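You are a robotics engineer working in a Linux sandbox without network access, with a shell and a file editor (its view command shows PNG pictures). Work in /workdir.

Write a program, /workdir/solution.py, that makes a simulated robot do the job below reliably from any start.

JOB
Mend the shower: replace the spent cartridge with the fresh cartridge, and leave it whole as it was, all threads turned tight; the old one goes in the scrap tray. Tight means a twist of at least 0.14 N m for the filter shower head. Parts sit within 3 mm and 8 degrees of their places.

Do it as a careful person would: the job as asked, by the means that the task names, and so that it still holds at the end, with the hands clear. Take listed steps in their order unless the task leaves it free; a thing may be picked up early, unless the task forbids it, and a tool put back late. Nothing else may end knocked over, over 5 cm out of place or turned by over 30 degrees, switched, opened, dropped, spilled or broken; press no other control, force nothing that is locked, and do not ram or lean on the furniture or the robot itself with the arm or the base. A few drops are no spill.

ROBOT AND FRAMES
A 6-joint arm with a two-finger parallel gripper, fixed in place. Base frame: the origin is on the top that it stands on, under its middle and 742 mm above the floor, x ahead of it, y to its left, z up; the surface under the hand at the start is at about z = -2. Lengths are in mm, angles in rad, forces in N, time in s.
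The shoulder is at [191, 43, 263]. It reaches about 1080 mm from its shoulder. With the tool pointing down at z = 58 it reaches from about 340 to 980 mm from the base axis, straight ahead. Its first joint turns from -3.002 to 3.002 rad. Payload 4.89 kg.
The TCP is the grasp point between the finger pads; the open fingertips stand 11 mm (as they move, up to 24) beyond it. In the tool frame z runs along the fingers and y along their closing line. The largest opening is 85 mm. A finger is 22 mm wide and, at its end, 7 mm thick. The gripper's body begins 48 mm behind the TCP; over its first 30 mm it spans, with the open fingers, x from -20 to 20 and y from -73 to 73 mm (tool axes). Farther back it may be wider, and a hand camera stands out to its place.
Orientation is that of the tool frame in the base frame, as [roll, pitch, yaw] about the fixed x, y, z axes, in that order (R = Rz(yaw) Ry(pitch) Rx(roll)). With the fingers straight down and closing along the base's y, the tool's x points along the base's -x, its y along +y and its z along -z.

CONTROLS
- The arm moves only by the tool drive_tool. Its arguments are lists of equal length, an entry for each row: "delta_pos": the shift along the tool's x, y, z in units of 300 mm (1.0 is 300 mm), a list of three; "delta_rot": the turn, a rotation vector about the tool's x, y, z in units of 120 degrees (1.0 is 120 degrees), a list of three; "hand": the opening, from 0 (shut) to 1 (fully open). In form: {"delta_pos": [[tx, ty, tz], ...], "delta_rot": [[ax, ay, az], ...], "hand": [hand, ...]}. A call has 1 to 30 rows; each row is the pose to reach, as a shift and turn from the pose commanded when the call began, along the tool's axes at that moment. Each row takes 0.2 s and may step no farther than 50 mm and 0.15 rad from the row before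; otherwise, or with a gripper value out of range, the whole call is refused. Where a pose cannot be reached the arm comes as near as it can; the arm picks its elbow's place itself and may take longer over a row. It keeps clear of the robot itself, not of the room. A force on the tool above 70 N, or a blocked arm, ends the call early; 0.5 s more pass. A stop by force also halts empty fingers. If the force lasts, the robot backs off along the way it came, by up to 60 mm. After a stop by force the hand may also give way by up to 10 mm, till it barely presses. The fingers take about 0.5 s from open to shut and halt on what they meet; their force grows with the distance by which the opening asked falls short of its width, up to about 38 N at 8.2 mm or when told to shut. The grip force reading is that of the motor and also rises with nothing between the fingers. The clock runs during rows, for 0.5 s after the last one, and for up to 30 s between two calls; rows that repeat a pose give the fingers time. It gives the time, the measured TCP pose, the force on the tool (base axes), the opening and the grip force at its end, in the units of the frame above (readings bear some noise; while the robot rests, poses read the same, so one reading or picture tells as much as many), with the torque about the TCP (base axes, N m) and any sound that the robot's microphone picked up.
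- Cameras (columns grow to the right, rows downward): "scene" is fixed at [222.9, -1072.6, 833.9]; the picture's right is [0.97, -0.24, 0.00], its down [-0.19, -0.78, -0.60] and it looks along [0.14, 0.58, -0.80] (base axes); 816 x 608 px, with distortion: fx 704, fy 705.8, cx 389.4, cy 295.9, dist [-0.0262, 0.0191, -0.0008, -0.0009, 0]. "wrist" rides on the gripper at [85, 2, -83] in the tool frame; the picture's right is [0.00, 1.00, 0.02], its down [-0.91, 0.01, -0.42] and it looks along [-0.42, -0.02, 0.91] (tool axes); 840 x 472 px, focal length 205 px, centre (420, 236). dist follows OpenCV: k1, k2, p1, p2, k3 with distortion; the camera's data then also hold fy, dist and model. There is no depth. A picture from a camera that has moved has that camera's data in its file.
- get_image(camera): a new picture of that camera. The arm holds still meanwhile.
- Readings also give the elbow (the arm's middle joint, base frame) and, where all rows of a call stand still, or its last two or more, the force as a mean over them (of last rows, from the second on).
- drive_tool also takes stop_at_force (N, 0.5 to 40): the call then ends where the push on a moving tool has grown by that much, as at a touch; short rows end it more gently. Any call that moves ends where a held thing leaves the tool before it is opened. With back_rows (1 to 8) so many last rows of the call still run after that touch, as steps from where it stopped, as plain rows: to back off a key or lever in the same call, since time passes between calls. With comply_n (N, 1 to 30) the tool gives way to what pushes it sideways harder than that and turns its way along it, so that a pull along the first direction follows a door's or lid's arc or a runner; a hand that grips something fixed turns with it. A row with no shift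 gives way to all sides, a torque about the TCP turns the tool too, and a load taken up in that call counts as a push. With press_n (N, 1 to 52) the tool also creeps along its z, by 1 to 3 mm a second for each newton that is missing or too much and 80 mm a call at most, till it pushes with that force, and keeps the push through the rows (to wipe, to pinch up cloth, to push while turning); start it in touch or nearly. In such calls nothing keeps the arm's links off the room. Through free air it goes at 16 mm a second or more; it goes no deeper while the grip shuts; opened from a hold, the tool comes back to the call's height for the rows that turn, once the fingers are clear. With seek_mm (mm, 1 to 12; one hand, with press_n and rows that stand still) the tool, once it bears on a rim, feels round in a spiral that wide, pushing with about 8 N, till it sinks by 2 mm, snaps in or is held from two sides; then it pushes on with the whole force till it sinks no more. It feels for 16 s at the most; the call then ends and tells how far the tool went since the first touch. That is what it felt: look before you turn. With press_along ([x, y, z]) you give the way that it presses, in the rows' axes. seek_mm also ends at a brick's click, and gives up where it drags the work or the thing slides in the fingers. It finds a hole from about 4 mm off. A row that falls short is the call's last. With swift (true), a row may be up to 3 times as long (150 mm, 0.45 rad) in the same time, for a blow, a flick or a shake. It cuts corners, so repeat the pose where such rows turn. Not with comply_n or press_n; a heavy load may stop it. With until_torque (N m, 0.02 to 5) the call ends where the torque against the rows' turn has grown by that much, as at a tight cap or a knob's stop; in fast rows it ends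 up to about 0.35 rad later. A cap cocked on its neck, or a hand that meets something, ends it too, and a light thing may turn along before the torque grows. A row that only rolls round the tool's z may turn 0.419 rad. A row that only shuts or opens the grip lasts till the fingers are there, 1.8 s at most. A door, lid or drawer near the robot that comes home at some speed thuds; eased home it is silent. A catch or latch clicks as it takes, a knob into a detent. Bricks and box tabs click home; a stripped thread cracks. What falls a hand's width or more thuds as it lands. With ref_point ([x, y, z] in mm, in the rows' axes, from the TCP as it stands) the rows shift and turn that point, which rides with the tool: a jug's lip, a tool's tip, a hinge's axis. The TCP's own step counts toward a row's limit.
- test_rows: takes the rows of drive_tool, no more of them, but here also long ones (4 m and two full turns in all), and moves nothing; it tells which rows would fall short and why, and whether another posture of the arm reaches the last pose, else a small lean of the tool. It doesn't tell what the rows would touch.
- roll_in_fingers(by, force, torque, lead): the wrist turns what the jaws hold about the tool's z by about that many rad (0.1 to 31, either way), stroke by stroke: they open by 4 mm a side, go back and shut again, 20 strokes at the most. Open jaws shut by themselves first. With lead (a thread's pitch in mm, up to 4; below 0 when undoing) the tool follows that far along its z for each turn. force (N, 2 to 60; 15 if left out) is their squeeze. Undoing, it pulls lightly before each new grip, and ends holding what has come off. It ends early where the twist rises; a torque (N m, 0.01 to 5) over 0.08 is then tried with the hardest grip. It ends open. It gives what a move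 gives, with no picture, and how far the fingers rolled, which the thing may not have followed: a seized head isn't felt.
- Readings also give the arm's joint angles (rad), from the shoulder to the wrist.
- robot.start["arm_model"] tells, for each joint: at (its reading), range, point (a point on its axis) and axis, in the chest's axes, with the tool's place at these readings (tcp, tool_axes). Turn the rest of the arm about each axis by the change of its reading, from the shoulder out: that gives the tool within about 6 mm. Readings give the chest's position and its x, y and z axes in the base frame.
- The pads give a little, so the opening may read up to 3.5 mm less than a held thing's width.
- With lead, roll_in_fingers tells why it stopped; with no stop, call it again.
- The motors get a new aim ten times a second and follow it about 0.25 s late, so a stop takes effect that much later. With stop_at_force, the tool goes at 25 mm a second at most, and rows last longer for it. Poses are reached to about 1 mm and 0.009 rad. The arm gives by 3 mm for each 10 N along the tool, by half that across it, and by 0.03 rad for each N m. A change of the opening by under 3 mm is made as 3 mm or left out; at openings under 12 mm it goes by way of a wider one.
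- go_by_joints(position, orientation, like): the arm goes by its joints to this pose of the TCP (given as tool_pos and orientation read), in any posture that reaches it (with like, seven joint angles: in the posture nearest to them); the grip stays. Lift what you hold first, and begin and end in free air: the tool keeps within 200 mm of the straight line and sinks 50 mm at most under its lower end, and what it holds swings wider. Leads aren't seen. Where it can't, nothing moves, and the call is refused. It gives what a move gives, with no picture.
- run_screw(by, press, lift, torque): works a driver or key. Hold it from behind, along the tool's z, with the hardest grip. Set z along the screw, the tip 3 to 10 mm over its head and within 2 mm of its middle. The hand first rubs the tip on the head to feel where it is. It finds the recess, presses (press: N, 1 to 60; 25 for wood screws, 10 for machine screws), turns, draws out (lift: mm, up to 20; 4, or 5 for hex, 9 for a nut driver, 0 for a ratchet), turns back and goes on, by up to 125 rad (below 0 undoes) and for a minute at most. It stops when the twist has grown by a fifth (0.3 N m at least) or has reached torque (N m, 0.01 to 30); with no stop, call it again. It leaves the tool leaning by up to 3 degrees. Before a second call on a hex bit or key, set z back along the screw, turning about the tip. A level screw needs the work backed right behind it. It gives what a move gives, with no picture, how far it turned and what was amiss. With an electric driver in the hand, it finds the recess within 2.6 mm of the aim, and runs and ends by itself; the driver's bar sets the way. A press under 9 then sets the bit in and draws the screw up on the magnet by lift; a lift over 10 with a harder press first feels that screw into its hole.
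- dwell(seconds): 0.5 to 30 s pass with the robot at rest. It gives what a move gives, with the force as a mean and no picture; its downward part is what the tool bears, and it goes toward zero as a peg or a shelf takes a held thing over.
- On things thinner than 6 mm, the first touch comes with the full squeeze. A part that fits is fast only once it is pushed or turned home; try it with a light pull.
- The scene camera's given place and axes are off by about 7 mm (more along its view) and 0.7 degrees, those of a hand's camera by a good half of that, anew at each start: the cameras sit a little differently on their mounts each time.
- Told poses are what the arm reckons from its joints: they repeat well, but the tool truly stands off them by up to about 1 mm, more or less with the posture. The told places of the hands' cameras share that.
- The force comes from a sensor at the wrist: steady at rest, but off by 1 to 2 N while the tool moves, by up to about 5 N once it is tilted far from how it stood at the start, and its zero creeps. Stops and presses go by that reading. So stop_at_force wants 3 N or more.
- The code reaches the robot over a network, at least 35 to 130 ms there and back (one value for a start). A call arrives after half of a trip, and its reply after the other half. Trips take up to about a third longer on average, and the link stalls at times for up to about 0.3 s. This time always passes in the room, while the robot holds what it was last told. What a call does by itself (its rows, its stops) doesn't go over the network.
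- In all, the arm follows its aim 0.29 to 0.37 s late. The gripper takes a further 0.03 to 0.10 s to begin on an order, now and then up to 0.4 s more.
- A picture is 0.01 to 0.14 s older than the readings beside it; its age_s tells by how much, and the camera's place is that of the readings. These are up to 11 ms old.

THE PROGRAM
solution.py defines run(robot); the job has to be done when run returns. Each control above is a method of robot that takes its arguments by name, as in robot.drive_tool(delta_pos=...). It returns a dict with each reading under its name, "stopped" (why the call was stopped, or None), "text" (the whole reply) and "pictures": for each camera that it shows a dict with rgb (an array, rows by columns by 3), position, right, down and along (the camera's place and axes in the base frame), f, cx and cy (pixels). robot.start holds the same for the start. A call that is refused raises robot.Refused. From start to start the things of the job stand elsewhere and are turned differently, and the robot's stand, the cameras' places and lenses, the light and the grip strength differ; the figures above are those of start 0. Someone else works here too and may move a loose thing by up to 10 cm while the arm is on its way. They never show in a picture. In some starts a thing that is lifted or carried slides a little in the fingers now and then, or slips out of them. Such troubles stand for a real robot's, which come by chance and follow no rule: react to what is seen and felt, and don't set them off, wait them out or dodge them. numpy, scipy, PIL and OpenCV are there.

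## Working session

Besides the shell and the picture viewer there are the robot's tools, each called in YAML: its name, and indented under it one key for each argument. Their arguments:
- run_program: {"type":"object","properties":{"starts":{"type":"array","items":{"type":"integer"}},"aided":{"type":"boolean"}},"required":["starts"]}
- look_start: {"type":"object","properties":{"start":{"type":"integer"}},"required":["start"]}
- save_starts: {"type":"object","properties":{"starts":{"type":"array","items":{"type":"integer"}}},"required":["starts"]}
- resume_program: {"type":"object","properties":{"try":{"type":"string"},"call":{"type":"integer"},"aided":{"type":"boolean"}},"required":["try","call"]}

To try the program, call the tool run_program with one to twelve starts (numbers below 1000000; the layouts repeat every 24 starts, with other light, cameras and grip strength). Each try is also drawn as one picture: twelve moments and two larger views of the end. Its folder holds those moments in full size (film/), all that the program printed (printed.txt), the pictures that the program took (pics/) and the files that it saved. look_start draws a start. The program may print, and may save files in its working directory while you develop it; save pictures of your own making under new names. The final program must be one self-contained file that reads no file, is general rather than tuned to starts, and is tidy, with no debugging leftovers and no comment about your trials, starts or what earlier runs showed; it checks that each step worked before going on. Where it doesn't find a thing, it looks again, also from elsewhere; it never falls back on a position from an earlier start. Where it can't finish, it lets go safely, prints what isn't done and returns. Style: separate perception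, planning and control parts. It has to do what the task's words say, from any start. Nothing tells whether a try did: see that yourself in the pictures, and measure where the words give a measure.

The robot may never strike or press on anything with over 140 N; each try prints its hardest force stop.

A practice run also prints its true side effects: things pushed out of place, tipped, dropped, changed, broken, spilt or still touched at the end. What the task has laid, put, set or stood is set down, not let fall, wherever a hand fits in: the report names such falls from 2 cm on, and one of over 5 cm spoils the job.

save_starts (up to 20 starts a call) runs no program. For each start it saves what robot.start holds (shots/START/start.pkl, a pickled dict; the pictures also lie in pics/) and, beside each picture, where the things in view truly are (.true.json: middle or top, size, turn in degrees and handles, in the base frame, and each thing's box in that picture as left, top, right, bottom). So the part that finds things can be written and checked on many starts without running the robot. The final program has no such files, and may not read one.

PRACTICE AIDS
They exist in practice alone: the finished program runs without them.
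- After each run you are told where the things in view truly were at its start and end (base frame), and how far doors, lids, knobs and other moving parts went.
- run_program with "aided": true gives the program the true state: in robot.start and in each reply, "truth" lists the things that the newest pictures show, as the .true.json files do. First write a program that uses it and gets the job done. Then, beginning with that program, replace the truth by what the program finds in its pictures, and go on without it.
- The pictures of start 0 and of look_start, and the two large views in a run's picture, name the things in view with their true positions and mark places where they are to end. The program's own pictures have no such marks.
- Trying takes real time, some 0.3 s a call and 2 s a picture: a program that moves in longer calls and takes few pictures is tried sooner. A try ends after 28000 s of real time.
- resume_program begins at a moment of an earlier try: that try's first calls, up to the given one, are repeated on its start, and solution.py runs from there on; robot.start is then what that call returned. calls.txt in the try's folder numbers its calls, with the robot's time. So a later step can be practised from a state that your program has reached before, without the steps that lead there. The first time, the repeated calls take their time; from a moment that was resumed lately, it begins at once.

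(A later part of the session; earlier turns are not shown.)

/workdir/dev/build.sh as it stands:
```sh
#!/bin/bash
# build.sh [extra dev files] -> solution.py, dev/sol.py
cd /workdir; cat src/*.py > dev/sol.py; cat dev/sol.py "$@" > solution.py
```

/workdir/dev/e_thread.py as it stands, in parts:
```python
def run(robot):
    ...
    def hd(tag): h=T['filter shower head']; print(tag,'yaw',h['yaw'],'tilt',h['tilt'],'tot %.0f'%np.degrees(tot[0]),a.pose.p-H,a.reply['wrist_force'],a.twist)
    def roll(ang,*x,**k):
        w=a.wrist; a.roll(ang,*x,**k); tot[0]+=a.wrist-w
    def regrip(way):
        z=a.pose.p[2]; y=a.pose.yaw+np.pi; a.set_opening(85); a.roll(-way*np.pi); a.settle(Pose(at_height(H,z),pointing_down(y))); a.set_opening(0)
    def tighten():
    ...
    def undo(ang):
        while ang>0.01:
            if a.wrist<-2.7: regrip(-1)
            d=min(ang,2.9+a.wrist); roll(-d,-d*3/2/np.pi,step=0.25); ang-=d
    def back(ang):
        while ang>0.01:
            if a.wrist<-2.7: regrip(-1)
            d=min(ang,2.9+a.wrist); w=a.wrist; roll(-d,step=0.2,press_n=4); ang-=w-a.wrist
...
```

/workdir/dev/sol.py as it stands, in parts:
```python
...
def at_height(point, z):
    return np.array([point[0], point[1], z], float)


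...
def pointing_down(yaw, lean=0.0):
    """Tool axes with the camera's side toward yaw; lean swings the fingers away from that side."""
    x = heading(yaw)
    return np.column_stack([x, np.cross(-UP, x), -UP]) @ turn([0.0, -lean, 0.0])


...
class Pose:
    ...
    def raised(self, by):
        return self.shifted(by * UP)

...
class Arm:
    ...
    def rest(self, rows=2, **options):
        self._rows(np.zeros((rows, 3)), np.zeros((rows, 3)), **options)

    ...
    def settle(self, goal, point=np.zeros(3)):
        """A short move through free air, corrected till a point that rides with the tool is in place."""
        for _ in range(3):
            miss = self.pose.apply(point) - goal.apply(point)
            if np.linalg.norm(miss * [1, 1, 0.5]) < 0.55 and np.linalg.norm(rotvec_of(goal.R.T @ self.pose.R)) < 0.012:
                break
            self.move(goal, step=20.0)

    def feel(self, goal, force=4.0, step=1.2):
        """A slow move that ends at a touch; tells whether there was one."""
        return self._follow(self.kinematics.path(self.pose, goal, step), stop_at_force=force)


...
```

View /workdir/runs/018_start13/film.png

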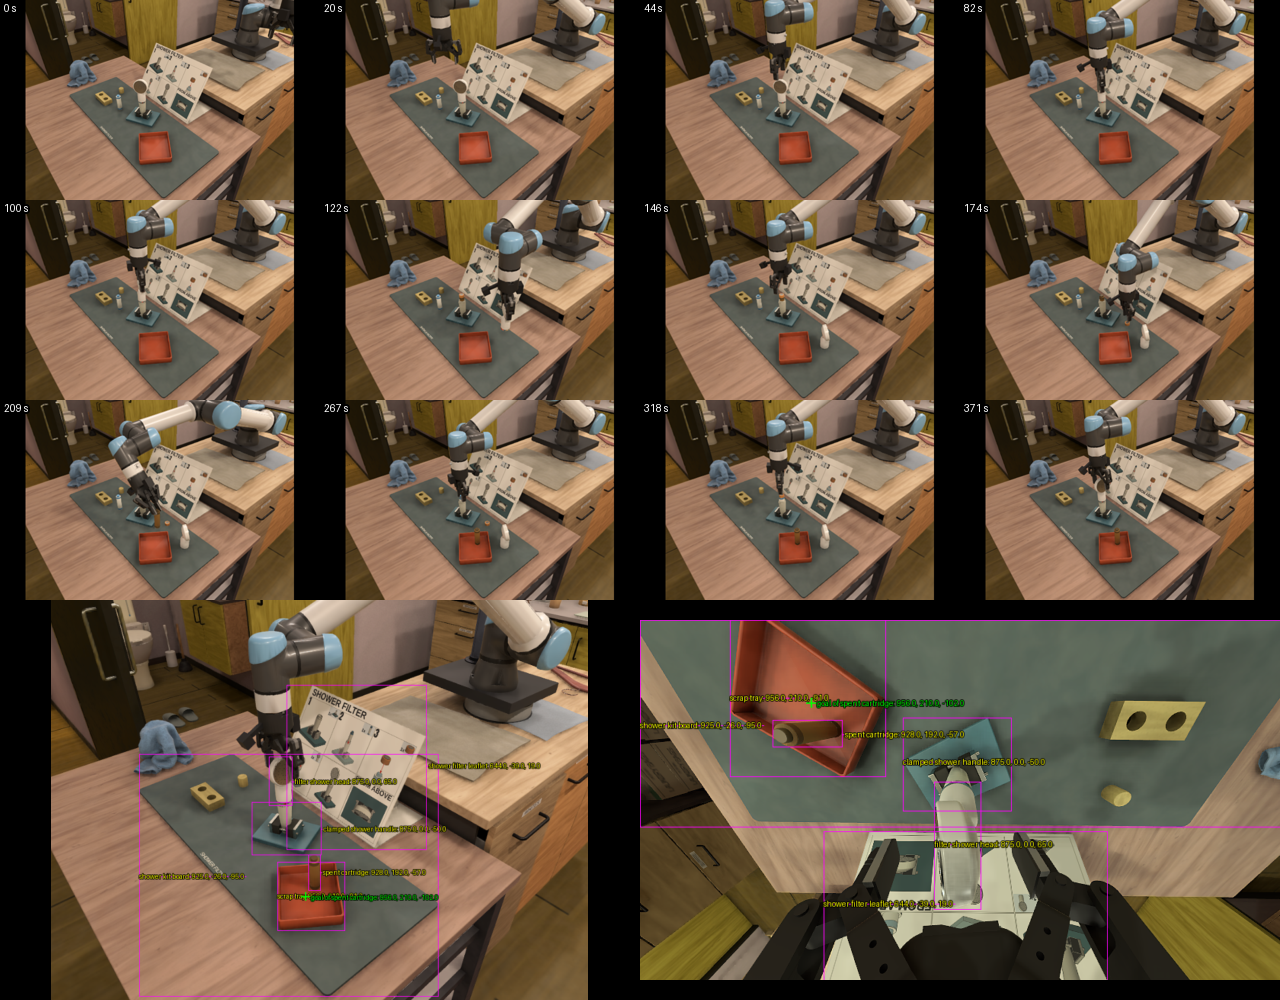

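```bash
cd /workdir
python - <<'E'
s=open('dev/e_thread.py').read()
s=s[:s.index("    def back(")]+'''    rng=np.random.default_rng(1)
    for cyc in range(4):
        tot[0]=0; hd('set'); z0=a.pose.p[2]; a.rest(3,press_n=5); o=[]
        for k in range(10):
            o.append('%.0f:%.1f/%.2f'%(np.degrees(tot[0]),a.pose.p[2]-z0,a.twist)); roll(0.06,step=0.03,press_n=5)
        print(*o)
        tighten(); n=tot[0]; tot[0]=0
        undo(n-0.9)
        if a.wrist<-1.5: regrip(-1)
        z0=a.pose.p[2]; o=[]
        for k in range(25):
            roll(-0.08,press_n=3,press_along=[0,0,-1]); o.append('%.0f:%.1f/%.0f'%(np.degrees(tot[0]),a.pose.p[2]-z0,a.reply['wrist_force'][2]))
            if a.pose.p[2]-z0>9: break
        print(*o); hd('off')
        if a.wrist>1.5: undo(1.5)
        a.settle(Pose(at_height(H,a.pose.p[2])+np.r_[rng.uniform(-.6,.6,2),0],pointing_down(a.pose.yaw))); a.feel(a.pose.raised(-30),step=1.6)
'''
s=s.replace("z=a.pose.p[2]; y=a.pose.yaw+np.pi;","z=a.pose.p[2]-0.4; y=a.pose.yaw+np.pi;")
open('dev/e_thread.py','w').write(s)
E
dev/build.sh dev/e_thread.py
```

```text
(no output)
```

resume_program:
  try: "015_start8"
  call: 180
  aided: true

```text
start 8: the program crashed; ended at 647 s after 175 calls; force stops 0; side effects: sh head is still touched; picture: runs/019_start8/film.png
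truly, at the start (base frame, mm): clamped shower handle middle [326.0, -525.0, 58.0], turned -74.0 degrees; fresh cartridge middle [356.0, -287.0, 47.0], turned -158.0 degrees; filter shower head middle [326.0, -525.0, 163.0], turned 141.0 degrees; scrap tray top [342.0, -769.0, 7.0], turned 59.0 degrees; shower kit board middle [348.0, -538.0, 14.0], turned -87.0 degrees
truly, at the end (base frame, mm): clamped shower handle middle [326.0, -525.0, 58.0], turned -75.0 degrees; filter shower head middle [327.0, -525.0, 173.0], turned -170.0 degrees; spent cartridge middle [329.0, -757.0, 51.0], turned -75.0 degrees; scrap tray top [342.0, -769.0, 7.0], turned 59.0 degrees; shower kit board middle [348.0, -538.0, 14.0], turned -87.0 degrees; scrap tray middle [342.0, -769.0, 19.0], turned 59.0 degrees; shower filter leaflet middle [632.0, -503.0, 128.0], turned -85.0 degrees
set yaw 113.0 tilt 1 tot 0 [0. 0. 0.] [-0.5, 0.0, -0.3] 0.01
0:0.0/0.03 3:0.0/0.03 7:-0.2/0.06 10:-0.3/0.03 14:-0.3/0.03 17:-1.5/0.03 21:-1.6/0.04 24:-1.6/0.04 27:-1.7/0.04 31:-1.7/0.03
tight yaw -123.0 tilt 0 tot 956 [-0.2 -0.1 -9.1] [-0.9, -0.7, -0.7] 1.01
-906:0.0/-2 -911:0.1/-3 -915:0.1/-3 -920:0.1/-3 -925:0.2/-3 -929:0.2/-3 -934:0.3/-4 -938:0.3/-1 -943:1.1/-1 -947:1.9/-1 -952:3.0/-2 -957:3.4/-2 -961:4.9/-1 -966:5.3/-2 -971:6.2/-1 -975:6.7/-1 -980:7.5/-1 -984:8.1/-2 -988:9.0/-1 -993:9.7/-1
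off yaw 151.0 tilt 0 tot -993 [-0.2 -0.3  8.3] [0.0, 0.2, -1.2] 0.0
set yaw 151.0 tilt 1 tot 0 [0.2 0.5 1.1] [0.0, -0.3, 0.3] 0.01
0:0.0/0.03 3:0.0/0.06 6:-2.2/0.05 10:-2.2/0.05 14:-2.3/0.04 17:-2.3/0.05 20:-2.3/0.04 24:-2.3/0.05 27:-2.4/0.05 31:-2.4/0.06
tight yaw -76.0 tilt 0 tot 946 [-0.5  0.1 -8. ] [-1.3, 0.2, -0.2] 1.38
Traceback (most recent call last):
  File "solution.py", line 1668, in run
    roll(-0.08,press_n=3,press_along=[0,0,-1]); o.append('%.0f:%.1f/%.0f'%(np.degrees(tot[0]),a.pose.p[2]-z0,a.reply['wrist_force'][2]))
    ~~~~^^^^^^^^^^^^^^^^^^^^^^^^^^^^^^^^^^^^^^
  File "solution.py", line 1640, in roll
    w=a.wrist; a.roll(ang,*x,**k); tot[0]+=a.wrist-w
               ~~~~~~^^^^^^^^^^^^
  File "solution.py", line 1178, in roll
    self._rows(share * advance * UP, share * angle * UP, **options)
    ~~~~~~~~~~^^^^^^^^^^^^^^^^^^^^^^^^^^^^^^^^^^^^^^^^^^^^^^^^^^^^^
  File "solution.py", line 1164, in _rows
    raise Trouble("a move fell short")
<run_path>.Trouble: a move fell short
```

```bash
cd /workdir && ls && wc -l src/*.py && cat dev/build.sh && cat dev/rec.py
```

```text
dev
pics
runs
shots
solution.py
src
start0
   28 src/00_head.py
   36 src/05_const.py
   95 src/10_geom.py
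  177 src/20_view.py
   64 src/25_calib.py
  125 src/30_shapes.py
   73 src/35_fit.py
  217 src/40_scene.py
  104 src/50_kin.py
  211 src/55_plan.py
   82 src/70_arm.py
  169 src/75_hands.py
  247 src/90_job.py
 1628 total
#!/bin/bash
# build.sh [extra dev files] -> solution.py, dev/sol.py
cd /workdir; cat src/*.py > dev/sol.py; cat dev/sol.py "$@" > solution.py


# ---- dev tracing ----
import pickle as _pk, inspect as _insp, time as _time, traceback as _tb
np.set_printoptions(precision=1, suppress=True, linewidth=200)
_REC=[]; _T={}; _ST={'t':0,'arm':None,'n':0}
_NAMES={'shower head':'head','sieve cap':'cap','spent cartridge':'spent','fresh cartridge':'fresh'}
def _tr(shape):
    for k,t in _T.items():
        if _NAMES[shape.name] in k and 'goal' not in k: return t
def _err(shape,pose,s):
    t=_tr(shape)
    if not t or pose is None: return ''
    c=pose.apply(s*(shape.height/2 if shape is not HEAD else 58.2)*UP)
    return f"err {c-t['centre']} tilt {np.degrees(pose.tilt):.0f}/{t['tilt']}"+(f" dyaw {np.degrees(wrap(pose.yaw+np.pi/2-np.radians(t['yaw']))):.1f}" if shape is HEAD else '')
def _log(*a): print(f"[{_ST['n']} {_ST['t']:.0f}s]",*a)
_note0=Arm._note
def _note(self,r):
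    _note0(self,r); _ST['t']=r.get('time_s',0); _ST['arm']=self; self.reply=r; _ST['n']+=1
    _T.update({t['name']:t for t in r.get('truth') or []})
    if r['stopped'] and 'asked' not in r['stopped']: _log('STOP',r['stopped'],r['tool_pos'],r['wrist_force'],r['opening'])
    ex={k:v for k,v in r.items() if k not in ('stopped','text','time_s','tool_pos','orientation','wrist_force','wrist_torque','opening','gripper_force','joint angles','elbow','chest position','chest axes','pictures','arm_model','truth') and 'mean' not in k and 'joints allow' not in k and 'stopped in' not in k}
    if ex: _log('   extra',ex)
Arm._note=_note
def _picture(self,camera='wrist',tag=None):
    reply = self.robot.get_image(camera=camera); _ST['n']+=1
    tag=tag or '/'.join(f.function for f in _insp.stack(0)[1:5][::-1] if f.function[0]!='<' and f.function!='w')
    _T.update({t['name']:t for t in reply.get('truth') or []})
    pic=dict(reply['pictures'][camera]); pic['rgb']=None
    _REC.append(dict(pic=pic,p=self.pose.p,R=self.pose.R,cam=camera,tag=tag,opening=self.opening,truth=reply.get('truth'),t=_ST['t'],n=_ST['n']-1))
    return View(reply["pictures"][camera], self.pose)
Arm.picture=_picture
def _wrap(cls,name,after):
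    f=getattr(cls,name)
    def w(self,*a,**k):
        r=f(self,*a,**k)
        try: after(self,r,*a,**k)
        except Exception: _tb.print_exc(file=__import__('sys').stdout)
        return r
    w.__name__=name; setattr(cls,name,w)
def _sv(h,r):
    s=h.scene; k=_T.get('clamped shower handle'); _ST['h']=h
    _log('survey scale %.3f'%s.scale,'handle',s.handle,'corr',h.correction.p,*(['err',s.handle-at_height(k['centre'],k['foot_top_z'][0]),k['size'],'plate yaw',k['yaw'],round(np.degrees(wrap(s.bench.plate.yaw-np.radians(k['yaw']),np.pi)),1),'head',_err(HEAD,s.parts[HEAD],s.scale)] if k else []))
    _ST['state']=dict(corr=(h.correction.p,h.correction.R))
_wrap(Handler,'survey',_sv)
_wrap(Scene,'find',lambda s,r,shape,views,e,reach:_log('  find',shape.name,len(views),None if r is None else f"{r.p} moved {r.p-e.p} tilt {np.degrees(r.tilt):.0f} sup {getattr(s.confirm(shape,r,views),'support',0):.2f}",_err(shape,r or e,s.scale)))
_wrap(Handler,'pick',lambda h,r,shape,m:_log(' picked',shape.name,'op %.1f/%.1f'%(h.arm.opening,GRIPS[shape].width*h.scene.scale),h.arm.reply['gripper_force'],'lean %.0f'%np.degrees(h.load.lean),h.load.hold.p,_err(shape,h.arm.pose@h.load.hold,h.scene.scale)))
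_wrap(Scene,'in_hand',lambda s,r,shape,hold,v:r is not hold and _log('  SLID',shape.name,r.p-hold.p,_err(shape,v.tool@r,s.scale),'before',_err(shape,v.tool@hold,s.scale)))
_wrap(Handler,'lower',lambda h,r,target,*a,**k:_log('  lower',h.load.shape.name,r and round(r,1),(h.arm.pose@h.load.hold).p-target.p,h.arm.reply['wrist_force'],_err(h.load.shape,h.arm.pose@h.load.hold,h.scene.scale)))
_wrap(Scene,'is_bare',lambda s,r,*a:r or _log('  NOT BARE'))
_wrap(Scene,'note_tray',lambda s,r,*a:'h' in _ST and _log('  tray',r,s.tray.centre,_T.get('scrap tray',{}).get('top') or _T.get('scrap tray',{}).get('centre')))
_TW=[]
_wrap(Arm,'roll',lambda a,r,angle,*x,**k:a.asked_opening<60 and _TW.append(f"{angle:.1f}:{a.twist}{'!' if a.stopped else ''}" if abs(angle)>0.05 else str(a.twist)))
def _step(n):
    def after(j,r):
        if r: _log('DONE',n,*_TW,*(['home yaw %.0f'%np.degrees(wrap(j.home_yaw+np.pi/2))] if n=='unscrew_head' else [])); _TW.clear()
    _wrap(Repair,n,after)
for _n in 'unscrew_head put_head_aside put_cap_aside scrap_spent_cartridge insert_fresh_cartridge refit_cap screw_head_on'.split(): _step(_n)
_run=run
def run(robot):
    t0=_time.time(); c0=_time.process_time()
    try: _run(robot)
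    finally:
        _pk.dump(_REC,open('rec.pkl','wb')); _pk.dump(_ST.get('state'),open('state.pkl','wb')); _log('real %.0f cpu %.0f'%(_time.time()-t0,_time.process_time()-c0),*_TW)
```

```bash
cd /workdir && cat src/00_head.py src/05_const.py src/10_geom.py src/20_view.py src/25_calib.py src/30_shapes.py
```

```text
"""Replace the filter cartridge of a clamped hand shower.

The head is unscrewed and stood on the mat, the sieve cap is put beside it, the spent cartridge
is laid in the scrap tray and the fresh one goes into the handle; then cap and head go back on.

Lengths are in mm, angles in rad, forces in N. The file has four parts: geometry, perception,
planning and control, followed by the job's steps.
"""
from copy import copy
from dataclasses import dataclass, replace
from itertools import combinations, product

import cv2
import numpy as np
from scipy import ndimage
from scipy.optimize import least_squares
from scipy.sparse import coo_matrix
from scipy.sparse.csgraph import connected_components
from scipy.spatial.distance import cdist
from scipy.spatial.transform import Rotation

UP = np.array([0.0, 0.0, 1.0])


class Trouble(Exception):
    """A step could not be done."""


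# The kit at its usual size; the size at hand is measured on the head. Levels are above the mat.
MAT_WIDTH = 316.0
MAT_THICKNESS = 8.0
PLATE_LEVEL = 12.0
CLAMP_LEVEL = 55.0
MOUTH_LEVEL = 109.0
TRAY_FLOOR_LEVEL = 4.0
TRAY_RIM_LEVEL = 30.0
CLUTTER_LEVEL = 33.0
LEAFLET_WIDTH = 420.0
LEAFLET_HEIGHT = 265.0
SURVEY_LEVEL = 330.0

# The head's thread: it takes after THREAD_LEAD_IN and is home THREAD_TURN later.
THREAD_PITCH = 3.0
THREAD_TURN = 6 * np.pi
THREAD_LEAD_IN = np.radians(8)
TIGHT_TWIST = 0.14
HOME_TWIST = 0.33

# Ranges of log(R/G), log(B/G) and log(G), each less that of the mat, which takes out the light.
PALETTE = {
    "white": [(0.08, 0.2), (-0.12, 0.04), (0.1, 1.2)],
    "blue": [(-1.0, -0.17), (0.11, 0.6), (-0.6, 0.9)],
    "teal": [(-0.6, -0.15), (-0.1, 0.25), (-0.3, 0.8)],
    "orange": [(0.42, 0.8), (-0.65, -0.18), (-0.5, 0.7)],
    "mesh": [(0.08, 0.27), (-0.14, 0.02), (0.0, 0.7)],
    "brown": [(0.3, 0.75), (-0.55, -0.15), (-1.1, -0.1)],
    "red": [(0.5, 2.0), (-1.2, 0.4), (-1.4, 0.6)],
}

NUDGE_REACH = 100.0
FULL_OPENING = 85.0
JOINT_MARGINS = np.array([0.1, 0.1, 0.2, 0.1, 0.1, 0.12])


# ======================================================================================
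# Geometry
# ======================================================================================

def wrap(angle, period=2 * np.pi):
    return (angle + period / 2) % period - period / 2


def unit(v):
    v = np.asarray(v, float)
    return v / np.maximum(np.linalg.norm(v, axis=-1, keepdims=True), 1e-9)


def heading(yaw):
    return np.array([np.cos(yaw), np.sin(yaw), 0.0])


def yaw_of(v):
    return float(np.arctan2(v[1], v[0]))


def at_height(point, z):
    return np.array([point[0], point[1], z], float)


def apart(a, b):
    """The level distance between points."""
    return np.linalg.norm((np.asarray(a) - b)[..., :2], axis=-1)


def turn(rotvec):
    return Rotation.from_rotvec(rotvec).as_matrix()


def rotvec_of(matrix):
    return Rotation.from_matrix(matrix).as_rotvec()


def turn_onto(a, b):
    """The smallest rotation that takes direction a to direction b."""
    axis = np.cross(a, b)
    return turn(unit(axis) * np.arctan2(np.linalg.norm(axis), np.dot(a, b)))


def pointing_down(yaw, lean=0.0):
    """Tool axes with the camera's side toward yaw; lean swings the fingers away from that side."""
    x = heading(yaw)
    return np.column_stack([x, np.cross(-UP, x), -UP]) @ turn([0.0, -lean, 0.0])


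@dataclass(frozen=True)
class Pose:
    p: np.ndarray
    R: np.ndarray

    def __matmul__(self, other):
        return Pose(self.p + self.R @ other.p, self.R @ other.R)

    def inverse(self):
        return Pose(-self.R.T @ self.p, self.R.T)

    def apply(self, points):
        return np.asarray(points, float) @ self.R.T + self.p

    def shifted(self, by):
        return Pose(self.p + by, self.R)

    def raised(self, by):
        return self.shifted(by * UP)

    def turned(self, rotation, about):
        return Pose(about + rotation @ (self.p - about), rotation @ self.R)

    @property
    def axis(self):
        return self.R[:, 2]

    @property
    def yaw(self):
        return yaw_of(self.R[:, 0])

    @property
    def tilt(self):
        return float(np.arccos(np.clip(self.R[2, 2], -1, 1)))


def upright(point, yaw=0.0):
    return Pose(np.asarray(point, float), turn(yaw * UP))


def finger_reach(opening):
    """How far the fingertips stand beyond the TCP."""
    return float(np.interp(opening, [0, 22, 45, 68, 85], [24.0, 23.8, 21.8, 17.0, 11.0]))


# ======================================================================================
# Perception
# ======================================================================================

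class View:
    """A picture with its camera. tone holds log(R/G), log(B/G) and log(G) for each pixel."""

    def __init__(self, picture, tool=None):
        self.rgb = np.asarray(picture["rgb"])
        axes = np.column_stack([picture["right"], picture["down"], picture["along"]])
        self.told = Pose(np.array(picture["position"], float), turn(rotvec_of(axes)))
        self.camera = self.told
        self.tool = tool
        self.focal = np.array([picture["f"], picture.get("fy", picture["f"])], float)
        self.centre = np.array([picture["cx"], picture["cy"]], float) - 0.5
        self.radial = np.asarray(picture.get("dist", [0.0, 0.0]), float)[:2]
        self.smooth = cv2.GaussianBlur(self.rgb.astype(np.float32), (0, 0), 0.7)
        self.hidden = np.zeros(self.rgb.shape[:2], np.uint8)
        self._colours = {}
        log = np.log(self.smooth + 8)
        self.tone = np.dstack([log[..., 0] - log[..., 1], log[..., 2] - log[..., 1], log[..., 1]])

    def _bulge(self, xy):
        r2 = np.sum(xy * xy, axis=-1, keepdims=True)
        return 1 + self.radial[0] * r2 + self.radial[1] * r2 * r2

    def project(self, points):
        local = (np.asarray(points, float) - self.camera.p) @ self.camera.R
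        xy = local[..., :2] / np.maximum(local[..., 2:], 1e-3)
        return xy * self._bulge(xy) * self.focal + self.centre

    def local_rays(self, pixels):
        seen = (np.asarray(pixels, float) - self.centre) / self.focal
        xy = seen
        for _ in range(4):
            xy = seen / self._bulge(xy)
        return unit(np.concatenate([xy, np.ones_like(xy[..., :1])], axis=-1))

    def rays(self, pixels):
        return self.local_rays(pixels) @ self.camera.R.T

    def on_level(self, pixels, z):
        rays = self.rays(pixels)
        return self.camera.p + rays * (z - self.camera.p[2]) / np.minimum(rays[..., 2:], -1e-3)

    def shows(self, pixels, margin=2):
        size = np.array(self.rgb.shape[1::-1])
        return np.all((pixels >= margin) & (pixels <= size - 1 - margin), axis=-1)

    def unhidden(self, pixels):
        """Which pixels lie in the picture and are not masked."""
        return self.shows(pixels) & (sample(self.hidden, pixels) == 0)

    def mount(self, correction, opening):
        """Apply the wrist camera's calibration and mask the gripper at this opening."""
        self.camera = self.told @ correction
        self.hidden[:] = 0
        tip, inner = finger_reach(opening), opening / 2
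        for side in (-1, 1):
            pad = [(x, y, z) for x in (-12, 12) for y in (inner - 0.5, inner + 13) for z in (tip, tip - 40)]
            links = [(x, y, z) for x in (-20, 20) for y, z in
                     ((inner, tip - 38), (inner + 26, tip - 38), (80, -55), (80, -90), (0, -90), (0, -48))]
            for corners in (pad, links):
                self.hide(self.tool.apply(np.array(corners) * [1, side, 1]))
        return self

    def hide(self, points):
        """Mask what the points span."""
        hull = cv2.convexHull(np.clip(self.project(points), -1e4, 1e4).astype(np.int32))
        cv2.fillConvexPoly(self.hidden, hull, 255)
        self._colours.clear()

    def colour(self, name, mat_tone):
        """How much each pixel looks like a colour of the palette, from 0 to 1."""
        if name not in self._colours:
            low, high = np.array(PALETTE[name], np.float32).T
            tone = self.tone - mat_tone.astype(np.float32)
            outside = np.maximum(np.maximum(low - tone, tone - high), 0) / np.float32([0.05, 0.05, 0.2])
            self._colours[name] = np.exp(-np.sum(outside ** 2, axis=-1)) * (self.hidden == 0)
            self._colours[name][[0, -1]] = self._colours[name][:, [0, -1]] = 0
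        return self._colours[name]


def sample(image, pixels):
    """Bilinear samples of an image at an array of pixels of any shape."""
    flat = np.clip(pixels, -1e4, 1e4).astype(np.float32).reshape(-1, 2)
    padded = np.resize(flat, (-(-len(flat) // 512), 512, 2))
    values = cv2.remap(image, padded, None, cv2.INTER_LINEAR, borderMode=cv2.BORDER_REPLICATE)
    values = values.reshape((-1,) + image.shape[2:])[:len(flat)]
    return values.reshape(pixels.shape[:-1] + image.shape[2:])


def grow(mask, pixels):
    kernel = cv2.getStructuringElement(cv2.MORPH_ELLIPSE, (2 * pixels + 1,) * 2)
    return cv2.dilate(mask.astype(np.uint8), kernel) > 0


def shrink(mask, pixels):
    return ~grow(~mask, pixels)


def blobs(mask, least_area):
    """The mask's connected parts, largest first."""
    _, labels, stats, _ = cv2.connectedComponentsWithStats(mask.astype(np.uint8), connectivity=4)
    areas = stats[1:, cv2.CC_STAT_AREA]
    return [labels == i + 1 for i in np.argsort(-areas) if areas[i] >= least_area]


def pixels_of(mask):
    return np.argwhere(mask)[:, ::-1].astype(float)


@dataclass(frozen=True)
class Rectangle:
    centre: np.ndarray
    length: float
    width: float
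    yaw: float

    @staticmethod
    def around(points):
        centre, (a, b), degrees = cv2.minAreaRect(points[:, :2].astype(np.float32))
        yaw = np.radians(degrees) + (np.pi / 2 if a < b else 0.0)
        return Rectangle(at_height(centre, points[0, 2]), max(a, b), min(a, b), yaw)

    def depth_of(self, points):
        """How far points lie inside the outline; below zero outside."""
        local = np.abs((np.asarray(points) - self.centre) @ turn(self.yaw * UP))
        return np.minimum(self.length / 2 - local[..., 0], self.width / 2 - local[..., 1])


def like_mat(tone, mat_tone):
    d = tone - mat_tone
    return (np.abs(d[..., 0]) < 0.1) & (np.abs(d[..., 1]) < 0.12) & (d[..., 2] > -0.7) & (d[..., 2] < 0.4)


def find_tray_on_mat(view):
    """Masks of the red tray and of the dull mat around it, and the mat's tone; or None."""
    tone = cv2.GaussianBlur(view.tone, (0, 0), 1.0)
    best = None
    for redness in np.arange(0.25, 0.9, 0.1):
        for blob in blobs(tone[..., 0] > redness, 500)[:25]:
            around = tone[grow(blob, 10) & ~grow(blob, 4)]
            mat_tone = np.median(around, axis=0)
            contrast = np.median(tone[blob][:, 0]) - mat_tone[0]
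            hull = cv2.contourArea(cv2.convexHull(pixels_of(blob).astype(np.int32)))
            score = like_mat(around, mat_tone).mean() * min(1.0, blob.sum() / max(hull, 1.0))
            if abs(mat_tone[0]) < 0.25 and contrast > 0.45 and score > 0.55:
                score *= blob.sum() ** 0.3 * min(contrast, 0.7)
                if best is None or score > best[0]:
                    best = (score, blob, mat_tone)
    if best is None:
        return None
    _, tray, mat_tone = best
    for _ in range(2):
        parts = blobs(grow(shrink(like_mat(tone, mat_tone), 3), 3), 1500)
        parts = [part for part in parts if (part & grow(tray, 12)).any()]
        if not parts:
            return None
        mat = np.any(parts, axis=0)
        mat_tone = np.median(tone[mat], axis=0)
    return tray, mat, mat_tone


def guess_mat(view):
    """The mat's rough place from one picture, its distance judged by its usual width; or None."""
    found = find_tray_on_mat(view)
    if found is None:
        return None
    pixels = pixels_of(found[0] | found[1])[::7]
    eye = view.camera.p[2]
    drop = 1000 * MAT_WIDTH / Rectangle.around(view.on_level(pixels, eye - 1000)).width
    mat = Rectangle.around(view.on_level(pixels, eye - drop))
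    tray = Rectangle.around(view.on_level(pixels_of(found[0]), eye - drop))
    return mat if 100 < tray.width < 200 and mat.length > 1.5 * mat.width else None


def match_features(views):
    """Points seen in several pictures, as arrays of track number, view number and pixel."""
    sift = cv2.SIFT_create(nfeatures=1500, contrastThreshold=0.015, enable_precise_upscale=True)
    pixels, descriptors = [], []
    for view in views:
        grey = cv2.cvtColor(view.rgb, cv2.COLOR_RGB2GRAY)
        grey = cv2.convertScaleAbs(grey, alpha=230 / np.percentile(grey, 98))
        keys, described = sift.detectAndCompute(grey, None)
        pixels.append(np.array([key.pt for key in keys]))
        descriptors.append(unit(np.sqrt(described)).astype(np.float32))
    first = np.cumsum([0] + [len(p) for p in pixels])
    rays = [view.rays(p).astype(np.float32) for view, p in zip(views, pixels)]
    links = []
    for i, j in combinations(range(len(views)), 2):
        baseline = views[j].camera.p - views[i].camera.p
        span = np.linalg.norm(baseline)
        if span < 40:
            continue
        off_plane = np.abs(unit(np.cross(rays[i], baseline)).astype(np.float32) @ rays[j].T)
        likeness = np.where(off_plane < 0.025 + 12 / span, descriptors[i] @ descriptors[j].T, 0)
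        own, partner = np.arange(len(likeness)), likeness.argmax(axis=1)
        second, best = np.partition(likeness, -2, axis=1)[:, -2:].T
        good = (likeness.argmax(axis=0)[partner] == own) & (best > 0.9) & (1 - best < 0.6 * (1 - second))
        links.append(np.column_stack([first[i] + own[good], first[j] + partner[good]]))
    links = np.vstack(links)
    graph = coo_matrix((np.ones(len(links)), links.T), shape=(first[-1],) * 2)
    tracks = connected_components(graph, directed=False)[1]
    return tracks, np.repeat(np.arange(len(views)), np.diff(first)), np.vstack(pixels)


def calibrate(views):
    """The correction to the wrist camera's told pose that makes the pictures agree.

    Also returns the places of the points that were matched between them.
    """
    tracks, owners, pixels = match_features(views)
    told_p = np.array([view.told.p for view in views])[owners]
    told_R = np.array([view.told.R for view in views])[owners]
    local = views[0].local_rays(pixels)

    def intersect(x, keep):
        track = np.unique(tracks[keep], return_inverse=True)[1]
        eyes = told_p[keep] + told_R[keep] @ x[:3]
        rays = np.einsum("nij,nj->ni", told_R[keep], local[keep] @ turn(x[3:] / 300).T)
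        across = np.eye(3) - rays[:, :, None] * rays[:, None, :]
        normal, target = np.zeros((track.max() + 1, 3, 3)), np.zeros((track.max() + 1, 3, 1))
        np.add.at(normal, track, across)
        np.add.at(target, track, across @ eyes[:, :, None])
        points = np.linalg.solve(normal + 1e-9 * np.eye(3), target)[..., 0]
        return points, (unit(points[track] - eyes) - rays) * views[0].focal[0]

    x, keep = np.zeros(6), np.ones(len(tracks), bool)
    for tolerance in (8.0, 2.0, 1.0, 0.7):
        keep &= np.bincount(tracks, keep)[tracks] >= 3
        if keep.sum() >= 100:
            keep[keep] = np.linalg.norm(intersect(x, keep)[1], axis=1) < tolerance
            keep &= np.bincount(tracks, keep)[tracks] >= 3
        if keep.sum() < 100:
            raise Trouble("too few points are seen to calibrate the wrist camera")
        x = least_squares(lambda x: np.r_[intersect(x, keep)[1].ravel(), 0.1 * x], x,
                          loss="soft_l1", f_scale=0.3, max_nfev=12).x
    return Pose(x[:3], turn(x[3:] / 300)), intersect(x, keep)[0]


class Turned:
    """A solid of revolution. Its outline runs from foot to top as (radius, height, colour onward)."""

    def __init__(self, outline, place=upright([0, 0, 0])):
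        self.r, self.z = np.array([corner[:2] for corner in outline], float).T
        self.colours = np.array([corner[2] for corner in outline[:-1]])
        self.normals = unit(np.column_stack([np.diff(self.z), -np.diff(self.r)]))
        self.place = place

    def contains(self, points, margin):
        local = self.place.inverse().apply(points)
        radius = np.hypot(local[..., 0], local[..., 1])
        z = local[..., 2]
        return (radius < np.interp(z, self.z + 1e-6 * np.arange(len(self.z)), self.r, -99, -99) + margin)

    def edges(self, eye):
        """Points and tangents of the lines that show from the eye: rims, stripes and flanks."""
        eye = self.place.inverse().apply(eye)
        distance, toward = np.hypot(*eye[:2]), yaw_of(eye)
        points, tangents = [], []
        for i in range(1, len(self.r) - 1):
            angles = toward + np.linspace(-np.pi, np.pi, int(20 + 2 * self.r[i]), endpoint=False)
            facing = [n[0] * (distance * np.cos(angles - toward) - self.r[i]) + n[1] * (eye[2] - self.z[i]) > 0
                      for n in self.normals[i - 1:i + 1]]
            stripe = self.colours[i - 1] != self.colours[i]
            angles = angles[facing[0] | facing[1] if stripe else facing[0] ^ facing[1]]
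            c, s = np.cos(angles), np.sin(angles)
            points.append(np.column_stack([self.r[i] * c, self.r[i] * s, 0 * c + self.z[i]]))
            tangents.append(np.column_stack([-s, c, 0 * c]))
        for i, n in enumerate(self.normals):
            reach = n[0] * self.r[i] - n[1] * (eye[2] - self.z[i])
            if abs(reach) < n[0] * distance:
                for side in (-1, 1):
                    out = heading(toward + side * np.arccos(reach / (n[0] * distance)))
                    a, b = (self.r[j] * out + self.z[j] * UP for j in (i, i + 1))
                    count = int(np.linalg.norm(b - a) / 2.5)
                    points.append(a + (np.arange(count)[:, None] + 0.5) / max(count, 1) * (b - a))
                    tangents.append(np.tile(unit(b - a), (count, 1)))
        return self.place.apply(np.vstack(points)), np.vstack(tangents) @ self.place.R.T

    def skin(self):
        """Points spread over the surface, with their normals and colours."""
        spacing = max(2.0, self.r.max() / 4)
        for i, n in enumerate(self.normals):
            count = int(np.hypot(self.r[i + 1] - self.r[i], self.z[i + 1] - self.z[i]) / spacing + 0.4)
            for share in (np.arange(count) + 0.5) / max(count, 1):
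                r, z = (a[i] + share * (a[i + 1] - a[i]) for a in (self.r, self.z))
                for angle in np.linspace(0, 2 * np.pi, int(3 + 6 * r / spacing), endpoint=False):
                    out = heading(angle)
                    yield self.place.apply(r * out + z * UP), self.place.R @ (n[0] * out + n[1] * UP), self.colours[i]


class Shape:
    """A part made of solids of revolution, at its usual size, with its foot at the origin."""

    def __init__(self, name, marks, rests, *solids):
        """marks are the colours to know it by, the main one last; rests are the tilts it can lie at."""
        self.name, self.marks, self.rests, self.solids = name, marks, np.radians(rests), solids
        self.round = len(solids) == 1
        skin = [spot for solid in solids for spot in solid.skin()]
        self.skin, self.normals, self.colours = (np.array(column) for column in zip(*skin))
        self.height = self.skin[:, 2].max()
        self.sunk = -np.inf

    def sunk_by(self, depth):
        """The same shape, of which only the part above this depth shows."""
        shape = copy(self)
        shape.sunk = depth
        return shape

    def contains(self, points, margin=-0.3):
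        return np.any([solid.contains(points, margin) for solid in self.solids], axis=0)

    def _in_sight(self, points, eye):
        sight = points[:, None] + unit(eye - points)[:, None] * np.geomspace(1, 130, 36)[:, None]
        return ~self.contains(sight).any(axis=1) & (points[:, 2] > self.sunk)

    def edges(self, eye):
        points, tangents = (np.vstack(a) for a in zip(*(solid.edges(eye) for solid in self.solids)))
        seen = self._in_sight(points, eye)
        return points[seen], tangents[seen]

    def front(self, eye, colour):
        """Some of the skin's points of this colour that the eye sees."""
        points = self.skin[(self.colours == colour) & (np.sum(unit(eye - self.skin) * self.normals, axis=1) > 0.3)]
        points = points[::len(points) // 50 + 1]
        return points[self._in_sight(points, eye)]

    def halo(self, eye):
        """Points that the eye sees just outside the shape."""
        outward = unit(np.array([heading(a) for a in np.linspace(0, 2 * np.pi, 25)]) @ turn_onto(UP, unit(eye)).T)
        skin = self.skin[self.skin[:, 2] > self.sunk]
        loop = skin[np.argmax(skin @ outward.T, axis=0)] + 5 * outward
        run = np.r_[0, np.cumsum(np.linalg.norm(np.diff(loop, axis=0), axis=1))]
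        return np.column_stack([np.interp(np.linspace(0, run[-1], 40), run, column) for column in loop.T])

    def resting(self, place, scale, yaw=0.0, tilt=0.0):
        """The pose in which it touches the level of place, with its middle over place."""
        rotation = turn(yaw * UP) @ turn([0.0, tilt, 0.0])
        middle = rotation @ (self.height / 2 * UP)
        return Pose(place - scale * at_height(middle, (self.skin @ rotation[2]).min()), rotation)


def cartridge(body, trim):
    return Turned([(0, 0, trim), (11.4, 0, trim), (11.4, 11, body), (11.4, 73, trim), (11.4, 79.9, body),
                   (11.4, 81.2, body), (7.3, 81.2, trim), (7.3, 87, trim), (0, 87, None)])


FRESH = Shape("fresh cartridge", ["blue", "white"], [0, 90], cartridge("white", "blue"))
SPENT = Shape("spent cartridge", ["brown"], [0, 90], cartridge("brown", "umber"))
CAP = Shape("sieve cap", ["mesh", "orange"], [0, 90, 180],
            Turned([(0, 0, "hollow"), (8.0, 0, "orange"), (11.8, 0, "orange"), (11.8, 12.1, "orange"),
                    (11.1, 12.8, "orange"), (8.4, 12.8, "mesh"), (0, 12.8, None)]))
HANDLE = Shape("handle", ["white"], [0],
               Turned([(15.1, 55, "white"), (17.7, 99.4, "white"), (15.0, 99.4, "white"),
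                       (15.0, MOUTH_LEVEL, "white"), (11.6, MOUTH_LEVEL, "hollow"), (0, MOUTH_LEVEL, None)]))
HEAD = Shape("shower head", ["white"], [0, 96, -96],
             Turned([(0, 0, "hollow"), (18.6, 0, "chrome"), (18.6, 6.5, "white"), (18.6, 46.5, "white"),
                     (13.2, 58, "white"), (0, 58, None)]),
             Turned([(0, -10.3, "chrome"), (30.1, -10.3, "white"), (32.5, -10.3, "white"), (33.9, -8.9, "white"),
                     (33.9, -0.8, "white"), (32.7, 5.1, "white"), (19.2, 13.1, "white"), (0, 13.1, None)],
                    Pose(np.array([0.4, 0.0, 82.2]), turn([0.0, -np.radians(100.8), 0.0]))))
SEAT_LEVELS = {FRESH: 46.5, SPENT: 46.5, CAP: 127.6, HEAD: 99.5}
```

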